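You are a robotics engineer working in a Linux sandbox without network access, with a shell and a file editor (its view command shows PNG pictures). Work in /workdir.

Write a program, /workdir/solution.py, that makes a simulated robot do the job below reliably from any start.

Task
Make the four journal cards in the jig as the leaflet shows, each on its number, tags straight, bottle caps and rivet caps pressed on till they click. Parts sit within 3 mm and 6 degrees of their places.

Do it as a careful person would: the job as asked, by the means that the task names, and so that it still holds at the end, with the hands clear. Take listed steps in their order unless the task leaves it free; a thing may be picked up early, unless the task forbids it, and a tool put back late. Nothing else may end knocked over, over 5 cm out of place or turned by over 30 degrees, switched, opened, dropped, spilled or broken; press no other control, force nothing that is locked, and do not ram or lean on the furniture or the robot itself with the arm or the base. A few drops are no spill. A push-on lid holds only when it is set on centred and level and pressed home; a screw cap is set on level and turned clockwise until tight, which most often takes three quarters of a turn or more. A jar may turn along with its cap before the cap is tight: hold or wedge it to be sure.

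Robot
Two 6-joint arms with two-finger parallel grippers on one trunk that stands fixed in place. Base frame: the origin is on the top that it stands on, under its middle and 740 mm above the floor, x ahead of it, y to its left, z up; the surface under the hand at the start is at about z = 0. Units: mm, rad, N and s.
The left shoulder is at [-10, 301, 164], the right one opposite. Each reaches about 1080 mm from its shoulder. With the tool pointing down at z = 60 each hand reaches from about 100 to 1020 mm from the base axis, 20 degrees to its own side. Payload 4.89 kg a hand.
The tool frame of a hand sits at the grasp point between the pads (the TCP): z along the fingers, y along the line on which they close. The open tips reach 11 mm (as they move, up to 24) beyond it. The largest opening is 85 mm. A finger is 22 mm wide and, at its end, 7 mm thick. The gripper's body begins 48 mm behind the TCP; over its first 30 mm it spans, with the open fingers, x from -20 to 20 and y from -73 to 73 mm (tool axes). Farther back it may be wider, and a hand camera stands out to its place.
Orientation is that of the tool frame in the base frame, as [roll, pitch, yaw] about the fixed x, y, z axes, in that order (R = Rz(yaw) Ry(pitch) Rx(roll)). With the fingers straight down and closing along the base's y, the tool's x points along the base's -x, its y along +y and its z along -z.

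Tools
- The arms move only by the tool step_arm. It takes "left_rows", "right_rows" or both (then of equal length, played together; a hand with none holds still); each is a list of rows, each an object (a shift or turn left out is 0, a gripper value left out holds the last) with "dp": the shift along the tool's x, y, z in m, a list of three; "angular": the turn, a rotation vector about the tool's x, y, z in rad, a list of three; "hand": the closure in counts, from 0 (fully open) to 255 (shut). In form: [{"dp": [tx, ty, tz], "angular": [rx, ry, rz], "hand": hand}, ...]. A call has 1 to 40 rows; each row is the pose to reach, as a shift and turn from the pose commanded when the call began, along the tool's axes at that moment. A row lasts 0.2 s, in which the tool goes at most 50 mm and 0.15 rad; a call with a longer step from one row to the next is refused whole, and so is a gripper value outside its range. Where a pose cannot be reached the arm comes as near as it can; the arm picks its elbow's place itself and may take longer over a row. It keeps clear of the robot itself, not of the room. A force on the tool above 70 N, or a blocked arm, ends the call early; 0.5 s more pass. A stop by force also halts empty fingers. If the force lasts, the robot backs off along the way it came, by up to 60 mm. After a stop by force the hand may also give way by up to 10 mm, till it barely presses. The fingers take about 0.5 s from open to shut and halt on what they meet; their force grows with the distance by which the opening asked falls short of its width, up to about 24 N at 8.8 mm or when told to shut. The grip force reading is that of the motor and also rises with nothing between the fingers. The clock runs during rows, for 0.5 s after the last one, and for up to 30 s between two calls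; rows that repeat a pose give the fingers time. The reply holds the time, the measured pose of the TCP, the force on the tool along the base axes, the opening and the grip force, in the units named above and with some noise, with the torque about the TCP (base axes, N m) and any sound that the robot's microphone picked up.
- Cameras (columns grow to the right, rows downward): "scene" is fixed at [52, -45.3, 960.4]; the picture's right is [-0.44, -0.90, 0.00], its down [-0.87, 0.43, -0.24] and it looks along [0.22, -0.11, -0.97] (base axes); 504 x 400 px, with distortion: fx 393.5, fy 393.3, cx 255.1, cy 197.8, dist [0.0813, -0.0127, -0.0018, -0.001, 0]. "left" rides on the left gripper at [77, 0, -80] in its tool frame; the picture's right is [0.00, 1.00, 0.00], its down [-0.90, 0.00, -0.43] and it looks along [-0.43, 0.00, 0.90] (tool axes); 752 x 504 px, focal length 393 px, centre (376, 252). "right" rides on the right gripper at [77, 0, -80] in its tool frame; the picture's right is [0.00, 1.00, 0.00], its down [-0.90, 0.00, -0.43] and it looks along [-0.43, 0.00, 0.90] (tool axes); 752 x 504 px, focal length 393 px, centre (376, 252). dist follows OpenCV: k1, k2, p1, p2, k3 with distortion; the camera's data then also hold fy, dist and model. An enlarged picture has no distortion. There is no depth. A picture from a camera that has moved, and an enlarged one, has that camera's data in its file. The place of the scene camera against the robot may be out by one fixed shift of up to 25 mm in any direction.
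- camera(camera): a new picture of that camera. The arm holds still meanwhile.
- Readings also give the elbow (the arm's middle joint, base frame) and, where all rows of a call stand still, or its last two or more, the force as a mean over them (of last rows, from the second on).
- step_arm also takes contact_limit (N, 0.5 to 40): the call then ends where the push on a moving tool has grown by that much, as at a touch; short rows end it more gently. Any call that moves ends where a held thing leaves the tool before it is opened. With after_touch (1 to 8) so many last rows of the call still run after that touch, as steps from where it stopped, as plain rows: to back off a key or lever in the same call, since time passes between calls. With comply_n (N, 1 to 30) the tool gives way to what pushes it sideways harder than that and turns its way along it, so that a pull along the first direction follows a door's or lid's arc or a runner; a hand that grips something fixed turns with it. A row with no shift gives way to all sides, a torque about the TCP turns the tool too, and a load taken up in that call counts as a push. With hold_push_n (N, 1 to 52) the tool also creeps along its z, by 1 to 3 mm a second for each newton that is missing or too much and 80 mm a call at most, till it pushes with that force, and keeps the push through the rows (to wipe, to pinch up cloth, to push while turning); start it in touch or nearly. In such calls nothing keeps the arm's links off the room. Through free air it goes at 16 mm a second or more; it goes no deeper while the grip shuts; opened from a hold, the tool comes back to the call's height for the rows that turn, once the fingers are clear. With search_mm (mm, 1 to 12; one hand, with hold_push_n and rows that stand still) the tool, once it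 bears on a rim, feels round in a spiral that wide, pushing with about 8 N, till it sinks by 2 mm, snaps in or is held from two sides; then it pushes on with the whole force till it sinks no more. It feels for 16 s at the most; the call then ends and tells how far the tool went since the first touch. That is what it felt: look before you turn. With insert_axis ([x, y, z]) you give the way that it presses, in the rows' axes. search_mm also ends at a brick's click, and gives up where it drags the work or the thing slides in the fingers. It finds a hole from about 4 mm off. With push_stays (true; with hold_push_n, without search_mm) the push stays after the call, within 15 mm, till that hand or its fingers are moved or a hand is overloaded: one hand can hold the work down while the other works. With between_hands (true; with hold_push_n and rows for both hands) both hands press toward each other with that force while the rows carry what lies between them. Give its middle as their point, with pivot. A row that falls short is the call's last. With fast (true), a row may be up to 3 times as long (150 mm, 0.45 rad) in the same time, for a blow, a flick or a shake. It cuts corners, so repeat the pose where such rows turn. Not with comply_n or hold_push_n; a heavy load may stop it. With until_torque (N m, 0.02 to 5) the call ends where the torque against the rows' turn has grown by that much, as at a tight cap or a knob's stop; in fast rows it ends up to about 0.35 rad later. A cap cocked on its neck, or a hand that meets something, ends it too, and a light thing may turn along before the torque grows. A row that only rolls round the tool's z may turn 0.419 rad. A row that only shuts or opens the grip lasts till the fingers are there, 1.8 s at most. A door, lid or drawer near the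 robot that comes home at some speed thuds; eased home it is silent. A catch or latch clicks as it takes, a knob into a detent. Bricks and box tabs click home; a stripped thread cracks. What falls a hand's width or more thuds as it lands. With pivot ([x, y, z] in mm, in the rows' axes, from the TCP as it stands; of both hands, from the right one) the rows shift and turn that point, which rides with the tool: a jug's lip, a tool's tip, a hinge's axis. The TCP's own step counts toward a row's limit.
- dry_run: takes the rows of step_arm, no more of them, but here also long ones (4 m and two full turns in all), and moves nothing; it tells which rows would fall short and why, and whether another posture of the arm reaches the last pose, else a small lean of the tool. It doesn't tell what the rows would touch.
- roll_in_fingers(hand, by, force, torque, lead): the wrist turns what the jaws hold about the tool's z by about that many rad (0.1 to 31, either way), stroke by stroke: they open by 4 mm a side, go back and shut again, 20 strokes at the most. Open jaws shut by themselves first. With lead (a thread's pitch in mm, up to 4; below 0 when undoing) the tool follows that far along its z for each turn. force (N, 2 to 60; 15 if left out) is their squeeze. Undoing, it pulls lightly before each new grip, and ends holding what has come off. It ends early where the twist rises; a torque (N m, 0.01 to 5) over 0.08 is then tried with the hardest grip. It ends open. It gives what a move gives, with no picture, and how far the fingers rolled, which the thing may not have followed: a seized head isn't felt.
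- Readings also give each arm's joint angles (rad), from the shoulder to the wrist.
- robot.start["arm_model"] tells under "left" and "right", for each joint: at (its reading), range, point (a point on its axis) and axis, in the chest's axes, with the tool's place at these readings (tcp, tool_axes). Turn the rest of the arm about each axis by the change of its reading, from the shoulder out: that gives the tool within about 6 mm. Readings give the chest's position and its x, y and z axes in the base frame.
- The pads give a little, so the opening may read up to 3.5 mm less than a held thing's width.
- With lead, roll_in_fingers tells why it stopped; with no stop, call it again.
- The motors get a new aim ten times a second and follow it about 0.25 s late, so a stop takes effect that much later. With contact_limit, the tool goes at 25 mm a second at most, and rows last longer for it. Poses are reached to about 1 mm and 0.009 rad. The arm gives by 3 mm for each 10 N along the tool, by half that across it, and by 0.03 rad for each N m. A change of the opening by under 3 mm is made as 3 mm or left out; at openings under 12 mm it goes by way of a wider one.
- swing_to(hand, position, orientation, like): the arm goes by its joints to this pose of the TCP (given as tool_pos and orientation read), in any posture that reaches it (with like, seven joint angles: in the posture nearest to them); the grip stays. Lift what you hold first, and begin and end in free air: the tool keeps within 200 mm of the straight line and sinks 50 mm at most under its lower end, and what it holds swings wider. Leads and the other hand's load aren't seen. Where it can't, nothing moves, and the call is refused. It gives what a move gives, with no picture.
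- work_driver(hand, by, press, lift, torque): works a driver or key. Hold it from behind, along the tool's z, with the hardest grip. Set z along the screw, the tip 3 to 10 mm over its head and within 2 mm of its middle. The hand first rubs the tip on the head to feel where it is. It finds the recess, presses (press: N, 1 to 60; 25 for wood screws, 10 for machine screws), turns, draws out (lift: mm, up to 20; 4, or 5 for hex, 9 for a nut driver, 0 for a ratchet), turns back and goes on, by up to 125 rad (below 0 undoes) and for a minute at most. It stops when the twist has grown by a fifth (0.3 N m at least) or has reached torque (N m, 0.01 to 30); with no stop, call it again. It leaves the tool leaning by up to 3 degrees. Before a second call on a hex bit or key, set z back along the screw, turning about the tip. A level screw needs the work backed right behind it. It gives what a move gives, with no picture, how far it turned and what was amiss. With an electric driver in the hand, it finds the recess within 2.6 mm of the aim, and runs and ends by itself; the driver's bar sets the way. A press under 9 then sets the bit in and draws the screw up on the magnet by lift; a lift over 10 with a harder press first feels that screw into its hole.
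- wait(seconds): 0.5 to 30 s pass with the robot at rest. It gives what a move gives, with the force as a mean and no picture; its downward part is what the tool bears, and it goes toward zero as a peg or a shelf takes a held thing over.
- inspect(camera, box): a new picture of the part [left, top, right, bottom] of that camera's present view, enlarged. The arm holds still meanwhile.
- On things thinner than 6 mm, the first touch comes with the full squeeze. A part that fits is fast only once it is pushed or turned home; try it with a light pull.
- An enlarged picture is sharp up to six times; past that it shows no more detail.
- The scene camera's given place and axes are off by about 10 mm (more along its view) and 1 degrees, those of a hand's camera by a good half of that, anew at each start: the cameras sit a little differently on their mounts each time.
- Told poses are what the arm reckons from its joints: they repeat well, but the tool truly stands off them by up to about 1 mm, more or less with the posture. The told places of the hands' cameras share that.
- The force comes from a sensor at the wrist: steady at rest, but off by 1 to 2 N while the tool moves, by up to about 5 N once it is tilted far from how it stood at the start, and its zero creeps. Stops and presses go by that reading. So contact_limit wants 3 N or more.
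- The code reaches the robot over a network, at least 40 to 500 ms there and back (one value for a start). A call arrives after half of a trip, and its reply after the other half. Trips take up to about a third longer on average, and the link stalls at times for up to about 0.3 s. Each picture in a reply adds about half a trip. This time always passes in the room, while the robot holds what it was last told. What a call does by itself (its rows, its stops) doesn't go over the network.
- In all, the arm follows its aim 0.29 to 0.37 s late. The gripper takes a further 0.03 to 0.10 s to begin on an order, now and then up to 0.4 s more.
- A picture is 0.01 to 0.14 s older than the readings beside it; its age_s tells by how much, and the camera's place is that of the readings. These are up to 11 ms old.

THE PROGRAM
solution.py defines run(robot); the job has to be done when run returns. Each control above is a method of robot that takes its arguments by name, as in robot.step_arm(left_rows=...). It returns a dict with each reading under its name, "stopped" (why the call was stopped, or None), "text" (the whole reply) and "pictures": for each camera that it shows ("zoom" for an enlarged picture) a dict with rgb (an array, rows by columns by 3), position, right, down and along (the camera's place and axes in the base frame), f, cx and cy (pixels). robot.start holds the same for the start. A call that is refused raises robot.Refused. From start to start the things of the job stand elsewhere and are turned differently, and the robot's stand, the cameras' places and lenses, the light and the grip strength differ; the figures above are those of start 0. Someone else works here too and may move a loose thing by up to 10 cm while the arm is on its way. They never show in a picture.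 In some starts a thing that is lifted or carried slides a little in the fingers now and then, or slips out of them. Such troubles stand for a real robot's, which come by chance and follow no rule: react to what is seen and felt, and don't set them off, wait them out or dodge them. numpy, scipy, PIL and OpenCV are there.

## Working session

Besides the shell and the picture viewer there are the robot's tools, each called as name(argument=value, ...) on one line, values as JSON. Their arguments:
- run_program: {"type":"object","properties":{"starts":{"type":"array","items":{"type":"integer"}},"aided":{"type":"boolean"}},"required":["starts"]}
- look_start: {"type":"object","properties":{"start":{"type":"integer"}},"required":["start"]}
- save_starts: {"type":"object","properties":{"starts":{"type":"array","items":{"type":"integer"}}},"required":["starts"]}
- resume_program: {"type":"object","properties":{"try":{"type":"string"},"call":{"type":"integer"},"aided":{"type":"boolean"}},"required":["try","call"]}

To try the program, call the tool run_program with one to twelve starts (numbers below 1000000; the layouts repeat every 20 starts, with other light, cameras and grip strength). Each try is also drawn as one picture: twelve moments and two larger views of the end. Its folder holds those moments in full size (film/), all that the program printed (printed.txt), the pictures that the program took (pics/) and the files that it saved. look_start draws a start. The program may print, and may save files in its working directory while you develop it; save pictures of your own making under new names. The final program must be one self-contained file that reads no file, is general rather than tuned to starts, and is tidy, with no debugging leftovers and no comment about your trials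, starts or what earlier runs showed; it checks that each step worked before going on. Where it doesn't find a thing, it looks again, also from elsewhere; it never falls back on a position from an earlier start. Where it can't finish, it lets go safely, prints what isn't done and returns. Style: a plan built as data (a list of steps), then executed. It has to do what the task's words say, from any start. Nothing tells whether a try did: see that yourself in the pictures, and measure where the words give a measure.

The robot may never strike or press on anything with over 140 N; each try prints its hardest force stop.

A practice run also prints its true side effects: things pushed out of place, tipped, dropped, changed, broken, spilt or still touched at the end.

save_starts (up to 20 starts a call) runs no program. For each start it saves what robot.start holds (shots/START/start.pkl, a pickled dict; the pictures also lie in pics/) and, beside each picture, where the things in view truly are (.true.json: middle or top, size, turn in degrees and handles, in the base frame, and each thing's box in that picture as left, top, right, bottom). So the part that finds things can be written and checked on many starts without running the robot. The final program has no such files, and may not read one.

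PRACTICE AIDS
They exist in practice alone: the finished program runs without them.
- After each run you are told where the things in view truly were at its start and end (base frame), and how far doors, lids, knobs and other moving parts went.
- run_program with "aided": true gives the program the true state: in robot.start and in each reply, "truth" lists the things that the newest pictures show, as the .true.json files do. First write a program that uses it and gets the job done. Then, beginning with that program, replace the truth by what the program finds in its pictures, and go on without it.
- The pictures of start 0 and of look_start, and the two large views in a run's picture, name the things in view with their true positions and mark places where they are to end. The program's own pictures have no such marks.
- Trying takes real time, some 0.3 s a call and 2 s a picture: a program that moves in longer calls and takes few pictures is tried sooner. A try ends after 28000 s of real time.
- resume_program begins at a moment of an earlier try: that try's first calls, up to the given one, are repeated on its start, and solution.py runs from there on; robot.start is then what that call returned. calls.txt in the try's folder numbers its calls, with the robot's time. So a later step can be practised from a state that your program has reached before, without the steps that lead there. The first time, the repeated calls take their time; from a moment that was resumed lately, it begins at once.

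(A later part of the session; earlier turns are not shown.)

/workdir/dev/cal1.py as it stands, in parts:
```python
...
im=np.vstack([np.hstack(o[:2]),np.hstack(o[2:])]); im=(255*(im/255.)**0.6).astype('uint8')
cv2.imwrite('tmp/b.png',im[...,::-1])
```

```bash
cd /workdir && cat src/h_cell.py && cat src/g_hold.py
```

```text
# ---------------------------------------------------------------- the workplace

TABLE = block((-400, -2000, -200), (1500, 2000, 0))
MAST = [block((-50, -32, 0), (48, 32, 135)),
        Solid(Pose(np.array([-6.0, 0, 0]), rot([0, -0.1, 0])), (88, 88, 1000), True),
        block((-130, -100, 900), (105, 40, 1100))]
WORK = block((-400, -2000, -200), (1500, 2000, 46))
CLUTTER_HEIGHT = 125.0
WALL_GAP = 3.5          # between the table's edge and the wall
TILE = np.array([105.0, 130.0])
SIDE_STEPS = [(-62, 0, -25), (-35, 60, -25), (-35, -60, -25), (0, 70, -20), (0, -70, -20), (40, 0, -30), (0, 0, -110)]
CALIBRATION_VIEWS = [(120, 300, 20), (60, 220, -20), (0, 300, 20), (0, 300, -20),      # heading, distance, aside
                     (-60, 220, 20), (-120, 300, -20), (-180, 220, 0)]


def corners(centre, half):
    return centre + np.array(list(itertools.product(*((-h, h) for h in np.broadcast_to(half, 2)), (0, 15))))


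def frame(thing, pose=None):
    """Points that take in a thing with some room round it."""
    return (pose or thing.pose) @ corners(0, np.array(thing.kind.size[:2]) / 2 + 12)


class Cell:
    """The two hands and what is known of the things round them."""

    def __init__(self, robot):
        self.hands = [Hand(robot, 'right'), Hand(robot, 'left')]
        self.active = self.hands[0]
        self.tall = [*MAST, block((150, -2000, 0), (1500, 2000, CLUTTER_HEIGHT))]
        self.low = [TABLE]
        self.pockets = {}
        self.loose = []
        self.placed = {}
        self.stands = []
        self.tiles = []
        self.viewpoints = []

    # ---- getting about

    def solids(self, *without):
        things = [*self.pockets.values(), *self.loose, *self.placed.values()]
        return self.low + [solid for thing in things if thing not in without for solid in solids_of(thing)]

    def near(self, point, reach, without=None):
        return [solid for solid in self.solids(without)
                if np.hypot(*(solid.pose.p - point)[:2]) < reach + np.hypot(*solid.size[:2]) / 2]

    def cover(self, thing):
        """The solids that may hide a thing's edges."""
        return [solid for solid in self.near(thing.pose.p, thing.kind.radius + 15, thing)
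                if solid.pose.p[2] + solid.size[2] > thing.pose.p[2] + 2.5]

    def obstacles(self, hand, solids=(WORK,), parked=True, margin=ARM_GAP):
        """What a hand has to avoid: the tall things, the other arm and these solids."""
        other, = (one for one in self.hands if one is not hand)
        return Obstacles([*self.tall, *solids], other.bulk(other.home if parked else other.pose, margin))

    def fly(self, hand, goal, gap=None):
        hand.rise()
        route = hand.route(goal, hand.gap if gap is None else gap, self.obstacles(hand, parked=False))
        if route is None:
            raise Trouble(f'the {hand.side} arm has no free way')
        hand.trail = [hand.aim] + route[2::4]
        hand.follow(route, gap)

    def park(self, hand):
        if hand.aim.apart(hand.home)[0] > 5:
            self.fly(hand, hand.home)

    def travel(self, hand, goal, gap=None):
        if hand is not self.active:
            self.park(self.active)
            self.active = hand
        self.fly(hand, goal, gap)

    def vantages(self, hand, point, distance, wanted_aside=0):
        """Free poses from which a hand's camera faces a point, each with its cost and heading."""
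        options = [(abs(lean + 8) / 20 + abs(aside - wanted_aside) / 15, heading,
                    vantage(pointing(heading * DEG, lean * DEG), point, distance, 17 * DEG, aside * DEG))
                   for heading in range(0, 360, 30) for lean in (0, -15, 15, 30) for aside in (0, -20, 20)]
        room = hand.clearance([pose for *_, pose in options], OPEN, self.obstacles(hand, margin=50)).min(axis=0)
        return [(cost + max(0, 50 - free) / 25, *rest) for (cost, *rest), free in zip(options, room) if free > 12]

    def look(self, point, half, distance):
        """A shot of the surroundings of a point, from a place that has not been used for it yet."""
        used = [eye for target, eye in self.viewpoints if np.linalg.norm(target - point) < 30]
        samples = np.vstack([corners(point, half * share)[::2] for share in (0.2, 0.6)])
        options = []
        for hand in self.hands:
            for cost, heading, pose in self.vantages(hand, point, distance) if hand.aligned else ():
                repeats = sum(max(0, 1 - 2 * np.linalg.norm(pose @ CAMERA_MOUNT.p - eye) / distance) for eye in used)
                cost += 6 * hand.hidden(pose, samples, self.tall) + 5 * repeats + 0.5 * (heading % 180 != 0)
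                options.append((cost + 0.2 * hand.effort(pose) + (hand is not self.active), hand, pose))
        if not options and distance < 400:
            return self.look(point, half, distance + 50)
        if not options:
            raise Trouble('there is no free view')
        _, hand, pose = min(options, key=lambda option: option[0])
        self.viewpoints.append((point, pose @ CAMERA_MOUNT.p))
        self.travel(hand, pose, OPEN)
        shot = hand.shoot(corners(point, half))
        shot.blockers += self.tall
        return shot

    # ---- the first survey

    def survey(self):
        for hand in self.hands:
            hand.follow([hand.aim])
            self.park(hand)
        overview, jig = self.overview()
        self.find_walls(overview, jig)
        for hand in self.hands:
            self.align(hand, jig, overview)
        if not self.pockets:
            raise Trouble('the pockets of the jig cannot be made out')
        self.find_back_wall()
        self.scan()
        self.find_boards()

    def overview(self):
        for hand, heading in itertools.product(self.hands, (0, 25, -25)):
            self.travel(hand, Pose(hand.home.p + [70, 0, 0], pointing(heading * DEG)), OPEN)
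            shot = hand.shoot()
            pose = find_jig(shot)
            if pose is not None:
                return shot, Thing(POCKETS, pose)
        raise Trouble('the jig is nowhere to be seen')

    def find_walls(self, shot, jig):
        """Set out the side wall, the leaning leaflet with the wall behind it, and the clutter on the left."""
        x, y, _ = jig.pose.p
        wall, _ = find_border(shot, Pose.flat(400, y - 420, 0, -np.pi / 2), (220, 0), 500, False)
        side = Solid(wall @ Pose.flat(200 + WALL_GAP, 0, 0), (400, 3000, 1500))
        shot.blockers.append(side)
        edge, _ = find_border(shot, Pose.flat(x + 200, y, 0), (100, 150), LEAFLET_WIDTH, True)
        shot.blockers.pop()
        slope = Pose(np.zeros(3), rot([0, -LEAFLET_SLOPE, 0]))
        leaflet = Solid(edge @ slope @ Pose.flat(LEAFLET_LENGTH / 2, 0, -10), (LEAFLET_LENGTH, LEAFLET_WIDTH + 4, 10))
        back = edge.p[0] + LEAFLET_LENGTH * np.cos(LEAFLET_SLOPE)
        self.tall = [*MAST, side, leaflet, block((back, -2000, 0), (1500, 2000, 1500)),
                     block((150, y + 400, 0), (back, 2000, CLUTTER_HEIGHT)),
                     block((edge.p[0] - 40, y + 410, 0), (back, 2000, 280))]
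        xs = np.arange(x - 165, back - TILE[0] / 2, 2 * TILE[0])
        ys = np.linspace(wall.p[1] + TILE[1] - 10, y + 400 - TILE[1], 1 + int((y + 400 - wall.p[1]) / TILE[1] / 2))
        self.tiles = [np.array([min(u, edge.p[0] - 50) if abs(v - edge.p[1]) < 200 else u, v, 0])
                      for k, v in enumerate(ys) for u in xs[::(-1) ** k]]

    def find_back_wall(self):
        """Move the wall behind the leaflet back to where the table ends, if that shows beside the leaflet."""
        side, _, back = self.tall[len(MAST):][:3]
        guess = Pose.flat(back.pose.p[0] - back.size[0] / 2 + 20, side.pose.p[1] + side.size[0] / 2 + 41, 0)
        self.tiles.append(guess.p - [110, -40, 0])
        with suppress(Trouble):
            shot = self.look(guess.p - [45, 0, 0], 90, 430)
            shot.blockers.remove(back)
            end, contrast = find_border(shot, guess, (50, 0), 56, False)
            if contrast > 0.5:
                back.pose = back.pose.shifted([end.p[0] - guess.p[0] + 16, 0, 0])

    def align(self, hand, jig, overview):
        """Calibrate a hand's camera on the empty jig; the first hand also reads the pockets' numbers."""
        shots, seen = [], Thing(POCKETS, jig.pose)
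        for first in (0, 30):
            for heading, distance, aside in CALIBRATION_VIEWS:
                options = [(cost + abs(wrap(other - heading - first, 360)) / 20, pose)
                           for cost, other, pose in self.vantages(hand, jig.top, distance, aside)]
                with suppress(Trouble, ValueError):
                    self.travel(hand, min(options, key=lambda option: option[0])[1], OPEN)
                    shots.append(hand.shoot(corners(jig.top, (70, 95))))
            hand.aligned = min(align_camera(hand, shots, seen) for _ in range(3)) < 0.35
            if hand.aligned:
                break
        if not hand.aligned:
            return
        pockets = [Thing(POCKET, seen.pose @ Pose.flat(*place, 0)) for place in POCKET_PLACES]
        hand.white = np.median(np.vstack([tint(shot, pocket, 16) for shot in shots for pocket in pockets]), axis=0)
        if not self.pockets:
            jig.pose = seen.pose
            for pocket in pockets:
                clearest = max(shots, key=lambda shot: read_number(shot, pocket, *POCKET_DIGIT))
                read_number(clearest, pocket, *POCKET_DIGIT)
                self.pockets[pocket.label] = pocket
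            self.low += solids_of(Thing(PLATE, jig.pose.shifted(-PLATE.height * UP)))
        if hand is overview.hand:
            self.find_walls(overview, jig)

    def scan(self):
        """Look over the whole table for the parts as they are laid out."""
        shots = []
        for tile in self.tiles:
            with suppress(Trouble):
                shots.append((tile, self.look(tile, TILE + 50, 430)))
        for (kind, way), (tile, shot) in itertools.product(HANDLING.items(), shots):
            for part in spot(shot, kind, at_height(tile, way.lying), TILE + 5):
                if self.is_new(part, shot):
                    self.note(part)
                    part.rough = not way.stand
                    self.stands += [(kind, part.pose)] * bool(way.stand)
                    self.low += [Solid(part.pose @ Pose.flat(x, 0, -way.lying), (*size, way.lying), kind.round)
                                 for x, *size in way.stand]

    def find_boards(self):
        """Set out each board in the pose in which most of its stands come under the parts found."""
        yaws = np.arange(0, 360, 0.25) * DEG
        for board, stands in STANDS.items():
            parts = [part for part in self.loose if part.kind in stands]
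            pairs = np.array([(part.pose.p[:2], stand) for part in parts for stand in stands[part.kind]])
            if parts:
                middles = (pairs[:, 0] - np.exp(1j * yaws)[:, None, None] * pairs[:, 1]) @ [1, 1j]
                votes = np.exp(-np.abs(middles[:, None] - middles[..., None]) ** 2 / 9).sum(axis=2)
                best = np.unravel_index(votes.argmax(), votes.shape)
                pose = Pose.flat(middles[best].real, middles[best].imag, 0, yaws[best[0]])
                self.low += solids_of(Thing(board, pose))
                for part in parts:
                    part.pose = part.pose if part.kind.period else Pose(part.pose.p, pose.R)

    # ---- keeping track of the parts

    def is_new(self, part, shot):
        """Whether what a shot shows as a part is not some thing already known."""
        ray = (part.middle - shot.pose.p) / np.linalg.norm(part.middle - shot.pose.p)
        for other in [*self.loose, *self.placed.values()]:
            aside = np.linalg.norm(np.cross(other.middle - shot.pose.p, ray))
            if other.kind is part.kind and aside < part.kind.size[1] * (0.7 if other.label == part.label else 0.2):
                return False
            if other.kind is CAP and part.kind is RIVET and aside < CAP.radius:
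                return False
        return True

    def note(self, part):
        self.loose = [other for other in self.loose if part.label is None or str(other) != str(part)] + [part]

    def sightings(self, shot, kind, point, reach, thorough):
        """The parts that a shot shows round a point, each slid along the line of sight onto the things below it."""
        ways = [(z, False) for z in (2, 12, 22)] + [(z, True) for z in (8, 20) if thorough and kind is not RIVET]
        for (z, leaning), face in itertools.product(ways, kind.faces):
            for part in spot(shot, face, at_height(point, z), reach, leaning):
                ray = part.pose.p - shot.pose.p
                feet = part.pose.p + np.outer(np.arange(26, -1, -1) - part.pose.p[2], ray / ray[2])
                solids = Obstacles(self.near(part.pose.p, 60))
                yield replace(part, kind=kind, pose=Pose(feet[np.argmax(solids.distance(feet) < 0.5)], part.pose.R))

    def search(self, kind, label, origin, everywhere):
        """Look for a missing part round the place where it was last, and then maybe all over the table."""
        origin = at_height(origin, 0)
        views = [(origin, 55, 240), (origin, 115, 380), (origin, 70, 280)]
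        if everywhere:
            tiles = sorted(self.tiles, key=lambda tile: np.linalg.norm(tile - origin))
            views += [(tile, TILE + 5, 430) for tile in tiles]
        refuted = []
        for again, (point, reach, distance) in itertools.product(range(1 + everywhere), views):
            with suppress(Trouble):
                shot = self.look(point, reach + kind.radius, distance)
                for part in self.sightings(shot, kind, point, reach, again or distance < 300):
                    checks = sum(np.hypot(*(part.pose.p - place)[:2]) < 12 for place in refuted)
                    if checks < 2 and part.label == label and self.is_new(part, shot):
                        refuted.append(part.pose.p)
                        if self.examine(part) and part.label == label and self.is_new(part, shot):
                            self.note(part)
                            return part
        return None

    def examine(self, part):
        """Look at a part from two sides to see how it lies; tells whether it is there."""
        self.viewpoints = []
        return self.locate(part, [self.look(part.middle, part.kind.radius + 22, 240) for _ in range(2)])

    def view_twice(self, hand, thing, tool, gap=None):
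        """Shots of a thing: from off to one side of a tool pose, if there is room, and then hovering over it."""
        hover = hovering(tool)
        sides = [hovering(hover @ Pose(np.array(offset, float))) for offset in SIDE_STEPS]
        room = hand.clearance(sides, gap or hand.gap, self.obstacles(hand)).min(axis=0)
        shots = []
        for pose in [sides[np.argmax(np.minimum(room, 8))]] * int(room.max() > 0) + [hover]:
            self.travel(hand, pose, gap)
            shots.append(hand.shoot(np.vstack([frame(thing), frame(hand.load, hand.carried)])
                                    if hand.load and pose is hover else frame(thing)))
        return shots

    def pin_down(self, thing, shots):
        """Fit a level thing from several starts, since its edges may run close to others; tells whether it shows."""
        shots, trials = [shot for shot in shots if len(shot.trace(thing, 0, 1)[0]) > 12], [(0.25, thing.pose)]
        for offset in ((0, 0), (1.2, 1.2), (1.2, -1.2), (-1.2, 1.2), (-1.2, -1.2)) if shots else ():
            thing.pose = trials[0][1] @ Pose.flat(*offset, 0)
            share = fit(thing, shots, LEVEL, 1 if any(offset) else 3, self.cover(thing))
            trials.append((share - 0.03 * min(thing.pose.apart(trials[0][1])[0], 2.5) ** 2, thing.pose))
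        share, thing.pose = max(trials, key=lambda trial: trial[0])
        return share > trials[0][0]

    def locate(self, part, shots):
        """Fit a part to shots, at whatever height and tilt it lies; tells whether it is there.

        Level poses on the known surfaces come first, and free ones have to fit clearly better.
        """
        kind, cover, foot = part.kind, self.cover(part), part.middle[2] - part.kind.height / 2
        resting = [[spun(yaw) @ kind.stance(tilt)] for tilt in kind.tilts
                   for yaw in np.arange(0, 360, 30 if 0 < tilt < np.pi else 360) * DEG]
        surfaces = {round(solid.pose.p[2] + solid.size[2], 1) for solid in self.near(part.middle, 12, part)}
        surfaces |= set() if part.rough else {round(foot, 1)}
        fixed = Obstacles([solid for solid in self.solids(part, *self.loose)
                           if solid.size[2] > CARD.height and solid.size is not POST_SIZE])
        twins = [other.middle for other in self.placed.values() if other.kind is kind and other is not part]
        trials = [(z, resting, LEVEL) for z in sorted(surfaces, key=lambda z: abs(z - foot))]
        freer = (resting, UPRIGHT), (resting[:1] + LEANINGS, LOOSE)
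        trials += [(z, *free) for z in (foot, 6, 16, 28) for free in freer]
        merit, share, best = 0, 0, part
        for z, groups, slack in trials:
            if merit > (0.85 if slack is LEVEL else 0.66):
                break
            cell = (1.2 if kind is CARD else 0.6) * (1.4 if slack is LOOSE else 1)
            for face, stances, shot in itertools.product(kind.faces, groups, shots):
                (start, _), = seek(shot, face, at_height(part.middle, z), 14, cell, stances=stances)
                trial = Thing(face, start, part.label)
                if slack is not LEVEL and fit(trial, [shot], slack, 3.5, cover) < 0.4:
                    continue
                found, doubt = fit(trial, shots, slack, 2.5, cover, 0.5), 0.12 * (slack is not LEVEL)
                doubt += 0.1 * (kind is RIVET and not part.rough and abs(trial.pose.tilt - part.pose.tilt) > 1)
                buried = min(fixed.distance(trial.middle[None])[0] + 2.5, trial.middle[2] + 1) < kind.height / 2
                known = any(np.linalg.norm(twin - trial.middle) < 5 for twin in twins)
                if found - doubt > merit and not buried and not known and identify(trial, part, shots):
                    merit, share, best = found - doubt, found, trial
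        if merit < 0.42:
            return False
        freed = replace(best)
        if kind is not RIVET and fit(freed, shots, LOOSE, 2.5, cover, 0.5) > share + 0.07:
            best = freed
        if best.kind is kind.back:
            best.pose = best.pose @ Pose(kind.height * UP, rot([np.pi, 0, 0]))
        if kind.round and abs(np.cos(best.pose.tilt)) > 0.5:
            best.pose = best.pose.spun_toward(part.pose, kind.period)
        part.pose, part.label, part.rough = best.pose, best.label, False
        return True


# ---------------------------------------------------------------- ways to hold a part

@dataclass
class Handling:
    """How a kind of part is held and fitted; heights count from its foot."""
    width: float            # between the pads
    plays: tuple            # by how much more they open to come down over it, the best first
    squeeze: float          # by how much less they are told to open when they hold it
    headings: tuple         # of the hand against the part, in degrees
    pitch: int              # the step, in degrees, by which the part may be spun
    span: float             # half the length along which the pads have to bear
    bearing: tuple          # the heights at which they can bear
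    depths: tuple           # to which the fingertips may go, the best first
    lying: float            # the foot's height where the part is laid out
    stand: list             # what it lies on there: rails or a peg, each as x, length and width
    lead: float             # how far above its seat it first meets the posts or guides
    engaged: float          # how far above its seat it is safe to let go
    loose: float = 0.0      # how far above its seat it rests till it is pressed on
    places: tuple = (0,)    # where along its x it may be held, the best first
    room: float = 0.0       # for the fingertips below its seat
    tipped: tuple = ()      # the tilts at which it is set down on its way back to upright
    detour: float = 12.0    # the cost of laying it down on the way
    loyalty: float = 0.5    # the worth of seating it turned just as it was laid out
    awkward: float = 30.0   # the cost of a grasp from which on dragging it clear is considered

    @property
    def spins(self):
        return [spun(angle * DEG) for angle in range(0, 360, self.pitch)]


HANDLING = {
    CARD: Handling(56, (12, 6), 4.5, (0, 180), 360, 5, (2.5,), (-3.5, 0, -6, 1), 17, [(-28, 8, 38), (28, 8, 38)],
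                   5, 3.5, places=(0, -15, 15, -31, 31), room=7),
    DAISY: Handling(36.9, (10, 5), 4.5, (15,), 30, 4.9, (2.5,), (-2.6, -4, 0, -6, 1), 17, [(0, 16, 16)],
                    8, 5.5, loyalty=3),
    CAP: Handling(29, (10, 5), 4.5, (0,), 30, 0, (2.2,), (-1.8, -4, 0, 1), 15, [(0, 18, 18)],
                  5, 3.8, 1.3, tipped=(60 * DEG, 66 * DEG), loyalty=2),
    TAG: Handling(18, (10, 5), 4.5, (0, 180), 360, 3, (0.5, 2.5), (-2.6, -4, 0, -6, 1), 17, [(0, 26, 8)],
                  8, 5.5, places=(-6, 3, 13, -12), tipped=(74 * DEG,)),
    RIVET: Handling(13, (8,), 8, (0,), 10, 0, (0, 2, 4, 6.5), (0,), 4, [],
                    5, 3.8, 1.9, tipped=(np.pi / 2, 22 * DEG), detour=5, awkward=14)}
LEANS = np.array([0, 6, 12, 18, 24, 30, 37, 45, 53, 60]) * DEG
FLATTEST = 76 * DEG     # lean of a hand that sets a part down
TILT_COST = 20.0        # of leaving a part tilted by one radian
LIFT, HOVER = 9.0, 82.0


@dataclass(eq=False)
class Hold:
    tool: Pose              # in the part's frame
    before: float           # the part's tilt where it is picked up
    after: float            # and where it is set down
    grounded: bool          # whether the fingertips go down to the surface that it lies on
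    cost: float
    width: float = 0.0      # of the part between the pads
    opening: float = 0.0    # of the fingers as they come down
    spin: float = 0.0       # of the tool round the part's axis, from the plane in which the part tips


def hovering(tool):
    """The pose, straight back from this one, in which the fingers clear all the parts."""
    return tool.shifted(tool.R[:, 2] * min(0, tool.p[2] - HOVER) / -tool.R[2, 2])


def tips_below(tool, width, level):
    """How far the fingertips reach below a level."""
    return level - (tool @ [[side * PAD_WIDTH / 2, 0, tip_reach(width)] for side in (-1, 1)])[:, 2].min()


def purchase(way, tool, span):
    """How far from their edges the pads bear on a part."""
    points = tool.inverse() @ [[(x, 0, z) for x in (-span, span)] for z in way.bearing]
    inside = np.minimum(tip_reach(way.width) - points[..., 2], (PAD_WIDTH / 2 - np.abs(points[..., 0])) / 1.5)
    return inside.min(axis=1).max()


def shifts_of(kind, before, after, lean, depth):
    """The holds that differ only in where along the pads' ends the part sits."""
    way, holds = HANDLING[kind], []
    for shift in np.arange(-14.0, 15):
        axes = pointing(0, -lean if before else lean)
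        tool = Pose([shift, 0, 0] - tip_reach(way.width) * axes[:, 2], axes)
        tool = kind.stance(before).inverse() @ tool.shifted(tips_below(tool, way.width, depth) * UP)
        grip, down = purchase(way, tool, way.span * (after == before)), kind.stance(after) @ tool
        drop = max(0, tips_below(down, way.width, 0)) if after != before else 0
        steepest = max(lean, np.pi - down.tilt)
        if grip > 0.4 and drop < 5 and steepest < FLATTEST:
            cost = steepest / DEG / 6 + 1.5 * max(0, 3.5 - grip) ** 2 - 0.05 * grip + 0.02 * abs(shift)
            holds.append(Hold(tool, before, after, depth >= 0, cost + 0.3 * drop ** 2 + TILT_COST * after))
    return holds


def variants(kind, hold):
    """A hold from all sides, at all places along the part, and with the fingers more or less open."""
    way, tipping = HANDLING[kind], hold.after != hold.before
    grips = [(way.width, place, heading * DEG, 3 * (place != way.places[0]) + abs(place - way.places[0]) / 15)
             for place in way.places for heading in way.headings]
    if kind is TAG and not tipping:
        grips += [(TAG.size[0], 0, (heading + skew) * DEG, 5 + abs(skew) / 2)
                  for heading in (90, 270) for skew in (0, 10, -10)]
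    for (width, place, heading, cost), mirror, play in itertools.product(grips, (0, np.pi), way.plays):
        pads = Pose.flat(0, 0, tip_reach(way.width) - tip_reach(width), mirror)
        yield replace(hold, tool=Pose.flat(place, 0, 0, heading) @ hold.tool @ pads, spin=heading * tipping,
                      width=width, opening=width + play, cost=hold.cost + cost + 2 * (play < way.plays[0]))


def holds_of(kind):
    """The ways to hold a part, the best first; those that tip it toward upright come before those that do not."""
    way, holds = HANDLING[kind], []
    for before, lean, (rank, depth) in itertools.product(kind.restings, LEANS, enumerate(way.depths)):
        for after in {min(before, tilt) for tilt in (before, *way.tipped)}:
            shifts = shifts_of(kind, before, after, lean, depth)
            if shifts:
                best = min(range(len(shifts)), key=lambda k: shifts[k].cost)
                for hold in shifts[best::-2] if kind is RIVET and not before else [shifts[best]]:
                    holds += variants(kind, replace(hold, cost=hold.cost + 1.2 * rank))
    return sorted(holds, key=lambda hold: hold.cost)


HOLDS = {kind: holds_of(kind) for kind in HANDLING}
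```

```bash
cd /workdir && cat dev/t_d.py dev/t_map.py dev/sh.py; ls runs/040_start212/pics | tail -30; tail -30 runs/040_start212/calls.txt | cut -c1-200
```

```text
# t_d.py RUN nsteps_done kindname shots x,y,z
exec(open('/workdir/dev/off.py').read())
def scene(run, done):
    k=int(run.split('start')[1]); cell = loadcell(k, f'/workdir/runs/{run}/survey.pkl')
    for p in cell.loose:
        if HANDLING[p.kind].stand: cell.stands.append((p.kind, p.pose))
    f = Fitter(cell)
    for step in PLAN[:done]:
        part = f.find(step); cell.loose.remove(part); part.pose = f.seat(step); cell.placed[step.key] = part
    return cell, f, PLAN[done], f.find(PLAN[done])
def simulate(f, step, part, n=5):
    seat=f.seat(step)
    for _ in range(n):
        t1 = time.time()
        try: g = f.planner.choose(part, seat)
        except Trouble as e: print('   FAIL', e, f'{time.time()-t1:.1f}s'); break
        print(f"   {part.pose.p.round()} t{part.pose.tilt/DEG:.0f} {show(g, part)} {time.time()-t1:.1f}s", flush=True)
        if g.goal: break
        if g.haul is not None: part.pose = part.pose.shifted(g.haul); continue
        g.hand.load, g.hand.hold = part, g.hold
        tool = f.planner.landing(g.hand, seat); g.hand.load = None
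        print(f"      put lean {180-tool.tilt/DEG:.0f} cam {'up' if tool.R[2,0]>0 else 'down'} yaw {tool.yaw/DEG:.0f}")
        P = tool @ g.hold.tool.inverse()
        if g.hold.after < 1.5 and g.hold.before: P = Pose.flat(*P.p[:2], 0, P.yaw)
        part.pose = P
if __name__ == '__main__':
  for a in sys.argv[1:]:
    run, done, idx, p = a.split(':'); idx=eval(idx)
    cell, f, step, part = scene(run, int(done))
    st, hands, shots = loadstate(run, idx); shots=[shots[i] for i in idx]
    part.pose = Pose(np.array(eval(p), float)); part.rough=True
    t=time.time(); print(a, cell.locate(part, shots), part, part.pose.p, part.pose.R[:, 2], f'{time.time()-t:.1f}s')
    cell.loose.remove(part)
    print('   sightings', [(q.pose.p.round().tolist()) for q in cell.sightings(shots[0], part.kind, part.pose.p, 55, True) if cell.is_new(q, shots[0])]); cell.loose.append(part)
    simulate(f, step, part)
exec(open('/workdir/dev/t_d.py').read().split("if __name__")[0])
run, xs, ys = sys.argv[1], eval(sys.argv[2]), eval(sys.argv[3])
cell, f, step, part = scene(run, 19)
for y in ys:
    row=[]
    for x in xs:
        part.pose=Pose(np.array([x,y,0.])); part.rough=False
        try:
            g=f.planner.choose(part, f.seat(step)); row.append(f"{g.hand.side[0]}{'D' if g.goal else 'H' if g.haul is not None else 'R'}{g.cost:3.0f}")
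        except Trouble: row.append('  -- ')
        row[-1]+= ' ' if any(cell.vantages(h, part.middle, 240) for h in cell.hands) else '*'
    print(y, *row, flush=True)
# sh.py RUN call_from call_to [cols] [w]: contact sheet of the shots
exec(open('/workdir/dev/off.py').read())
run,a,b=sys.argv[1],int(sys.argv[2]),int(sys.argv[3])
st=pickle.load(open(f'/workdir/runs/{run}/state.pkl','rb')); idx=[k for k,s in enumerate(st['shots']) if a<=s['n']<=b]
st,hands,shots=loadstate(run,idx); ims=[]
for k in idx:
    im=canvas(shots[k]); cv2.putText(im,str(k),(8,45),0,1.5,(0,255,255),3); ims.append(im)
sheet(ims,int(sys.argv[4]) if len(sys.argv)>4 else 4,w=int(sys.argv[5]) if len(sys.argv)>5 else 380)
697_zoom.json
697_zoom.png
699_zoom.json
699_zoom.png
701_zoom.json
701_zoom.png
703_zoom.json
703_zoom.png
705_zoom.json
705_zoom.png
707_zoom.json
707_zoom.png
709_zoom.json
709_zoom.png
711_zoom.json
711_zoom.png
713_zoom.json
713_zoom.png
715_zoom.json
715_zoom.png
717_zoom.json
717_zoom.png
719_zoom.json
719_zoom.png
721_zoom.json
721_zoom.png
723_zoom.json
723_zoom.png
725_zoom.json
725_zoom.png
636 1662.3 s step_arm
637 1662.5 s inspect
638 1669.2 s step_arm
639 1669.3 s inspect
640 1672.0 s step_arm
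641 1672.1 s inspect
642 1678.8 s step_arm
643 1679.0 s inspect
644 1682.4 s step_arm
645 1682.6 s inspect
646 1684.9 s step_arm
647 1685.1 s inspect
648 1688.1 s step_arm
649 1688.2 s inspect
650 1690.6 s step_arm
651 1690.7 s inspect
652 1693.3 s step_arm
653 1693.4 s inspect
654 1695.7 s step_arm
655 1695.9 s inspect
656 1698.8 s step_arm
657 1699.0 s inspect
658 1705.7 s step_arm
659 1705.8 s inspect
660 1712.8 s step_arm
661 1712.9 s inspect
662 1719.6 s step_arm
663 1719.8 s inspect
664 1726.6 s step_arm
665 1727.8 s step_arm
```

```bash
cd /workdir && cat dev/off.py; python - <<'E'
import cv2, glob, numpy as np
fs = sorted(glob.glob('runs/040_start212/pics/*_zoom.png'))
print(len(fs))
fs = fs[-60:-40] + fs[-4:]
ims=[]
for f in fs:
    im=cv2.imread(f); s=310/max(im.shape[1], im.shape[0]*1.3); im=cv2.resize(im,None,fx=s,fy=s,interpolation=cv2.INTER_AREA)
    c=np.zeros((240,310,3),np.uint8); c[:im.shape[0],:im.shape[1]]=im[:240,:310]
    cv2.putText(c,f.split('/')[-1][:3],(4,20),0,0.7,(0,255,255),2); ims.append(c)
cv2.imwrite('tmp/b.png', np.vstack([np.hstack(ims[i:i+6]) for i in range(0,24,6)]))
E
```

```text
import glob, json, pickle, sys, time
exec(''.join(open(f).read() for f in sorted(glob.glob('/workdir/src/*.py'))))
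np.set_printoptions(precision=2, suppress=True, linewidth=200)
class FakeRobot:
    def __init__(s, k=0): s.start = pickle.load(open(f'/workdir/shots/{k%40}/start.pkl', 'rb'))
def loadshot(name, gap=85, hand=None, correction=None):
    name = name.replace('.png', '')
    j = json.load(open(name+'.json')); j['rgb'] = cv2.imread(name+'.png')[..., ::-1]
    hand = hand or Hand(FakeRobot(), 'left'); hand.gap = gap
    if correction is not None: hand.correction = correction
    s = Shot(j, hand, []); s.blockers = hand.blockers(s.told @ CAMERA_MOUNT.inverse()); return s
def canvas(shot, k=1, gamma=1.0):
    im = (255*(shot.rgb[..., ::-1]/255)**gamma).astype(np.uint8)
    return cv2.resize(im, None, fx=k, fy=k, interpolation=cv2.INTER_CUBIC)
def dots(im, shot, P, col=(0, 255, 0), k=1, r=1):
    for u, v in (shot.project(np.reshape(P, (-1, 3)))+.5)*k-.5: cv2.circle(im, (int(round(u)), int(round(v))), r, col, -1)
def draw(im, shot, thing, col=(0, 255, 0), k=1, r=0):
    P = thing.pose @ shot.outline(thing.kind, thing.pose)[:, :3]; ok = shot.shows(P)
    dots(im, shot, P[ok], col, k, r); dots(im, shot, P[~ok], (0, 0, 255), k, r)
def sheet(ims, cols, out='/workdir/tmp/a.png', w=None):
    if w: ims = [cv2.resize(i, (w, w*i.shape[0]//i.shape[1]), interpolation=cv2.INTER_AREA) for i in ims]
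    while len(ims) % cols: ims.append(ims[0]*0)
    cv2.imwrite(out, np.vstack([np.hstack(ims[i:i+cols]) for i in range(0, len(ims), cols)]))
CAL0 = nudge(np.array([-0.61, -1.56, -8.94, 0.00336, 0.00439, 0.00723]))
def loadstate(run, only=None):
    st = pickle.load(open(f'/workdir/runs/{run}/state.pkl', 'rb'))
    hands = {s: Hand(FakeRobot(int(run.split('start')[1])), s) for s in ('left', 'right')}
    for s, h in hands.items(): h.correction = Pose(*st['cal'][s][:2]); h.white = st['cal'][s][2]; h.gap = 85
    shots = []
    files = sorted(glob.glob(f'/workdir/runs/{run}/pics/*_zoom.png'), key=lambda f: int(f.split('/')[-1].split('_')[0]))
    st['files'] = files
    for k, d in enumerate(st['shots']):
        if only is not None and k not in only: shots.append(None); continue
        if d['rgb'] is None: d['rgb'] = cv2.imread(files[k])[..., ::-1]
        p, R = d['told']; h = hands[d['side']]; h.gap = d.get('gap', 85)
        s = Shot(dict(rgb=d['rgb'], position=p, right=R[:, 0], down=R[:, 1], along=R[:, 2], f=d['f'], cx=d['middle'][0]+.5, cy=d['middle'][1]+.5), h, [])
        s.blockers = h.blockers(s.told @ CAMERA_MOUNT.inverse()); shots.append(s)
    return st, hands, shots
def drawsolid(im, s, so, col=(255, 0, 255), k=1):
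    p, R, size, _ = so; P = Pose(p, R); h = np.array(size, float)/2
    if max(size) > 1000: return
    c = loop([(h[0], h[1]), (-h[0], h[1]), (-h[0], -h[1]), (h[0], -h[1])], size[2], 4)[:, :3]
    dots(im, s, P @ c, col, k, 0)
KINDS = {k.name: k for k in (CARD, TAG, DAISY, CAP, RIVET, POCKET)}
def loadcell(k, path=None):
    st = pickle.load(open(path or f"/workdir/runs/{'019' if k < 12 else '020'}_start{k}/survey.pkl", 'rb'))
    cell = Cell(FakeRobot(k))
    solids = [Solid(Pose(p, R), size, r) for p, R, size, r in st['solids']]
    cell.tall, cell.low, cell.tiles = solids[:st['ntall']], solids[st['ntall']:], st['tiles']
    if path is None: cell.tall = (list(MAST) if isinstance(MAST, (list, tuple)) else [MAST]) + cell.tall[1:]
    if path is None: cell.tall[-1].pose.p[1] += 80
    for n, p, R, label in st['things']:
        t = Thing(KINDS[n], Pose(p, R), label)
        if n == 'rivet cap' and path is None: t.pose.p[2] = max(s.pose.p[2]+s.size[2] for s in cell.low if s.size[0] > 100 and (np.abs(s.pose.inverse() @ p)[:2] < np.array(s.size[:2])/2).all())
        if n == 'pocket': cell.pockets[label] = t
        else: cell.loose.append(t)
    for h in cell.hands:
        h.aligned = True; h.aim = h.pose = h.home; h.angles = h.arm.joints(h.home)
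    return cell
def show(g, part):
    if g.hand is None: return None
    t = part.pose @ g.hold.tool
    return f"{g.cost:.1f} {g.hand.side} lean {180-t.tilt/DEG:.0f} cam {'up' if t.R[2,0]>0 else 'down'} yaw {t.yaw/DEG:.0f} x {g.hold.tool.p[0]:.0f} open {g.hold.opening:.0f} depth {-tips_below(t, g.hold.width, part.pose.p[2]):.1f} {'direct' if g.goal else 'HAUL %s' % g.haul if g.haul is not None else 'RELAY %d>%d' % (g.hold.before/DEG, g.hold.after/DEG)}"
def fixcell(cell, k):
    l = cell.tall[len(MAST)+1]; l.size = (l.size[0], 424, l.size[2])
    cell.tall[len(MAST)].pose.p[1] -= WALL_GAP
    b = cell.tall[len(MAST)+2]; b.pose.p[0] = 726 + b.size[0]/2
    for p in cell.loose:
        if HANDLING[p.kind].stand: cell.stands.append((p.kind, p.pose))
    for kk, x, y in ((4,273,-435),(13,287,-638),(15,225,-402),(17,244,-420),(19,249,-427)):
        cell.loose = [p for p in cell.loose if not (kk == k and p.kind is RIVET and np.hypot(p.pose.p[0]-x, p.pose.p[1]-y) < 5)]
    if k == 15: cell.loose.append(Thing(RIVET, Pose.flat(612,-435,0)))
    for p in cell.loose:
        if k == 7 and np.hypot(p.pose.p[0]-445, p.pose.p[1]+522) < 5: p.pose.p[1] = -525
        for kk, x, y in ((2,431,-503),(19,511,-418)):
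            if kk == k and np.hypot(p.pose.p[0]-x, p.pose.p[1]-y) < 5: p.pose = p.pose @ RIVET.stance(np.pi)
196
```

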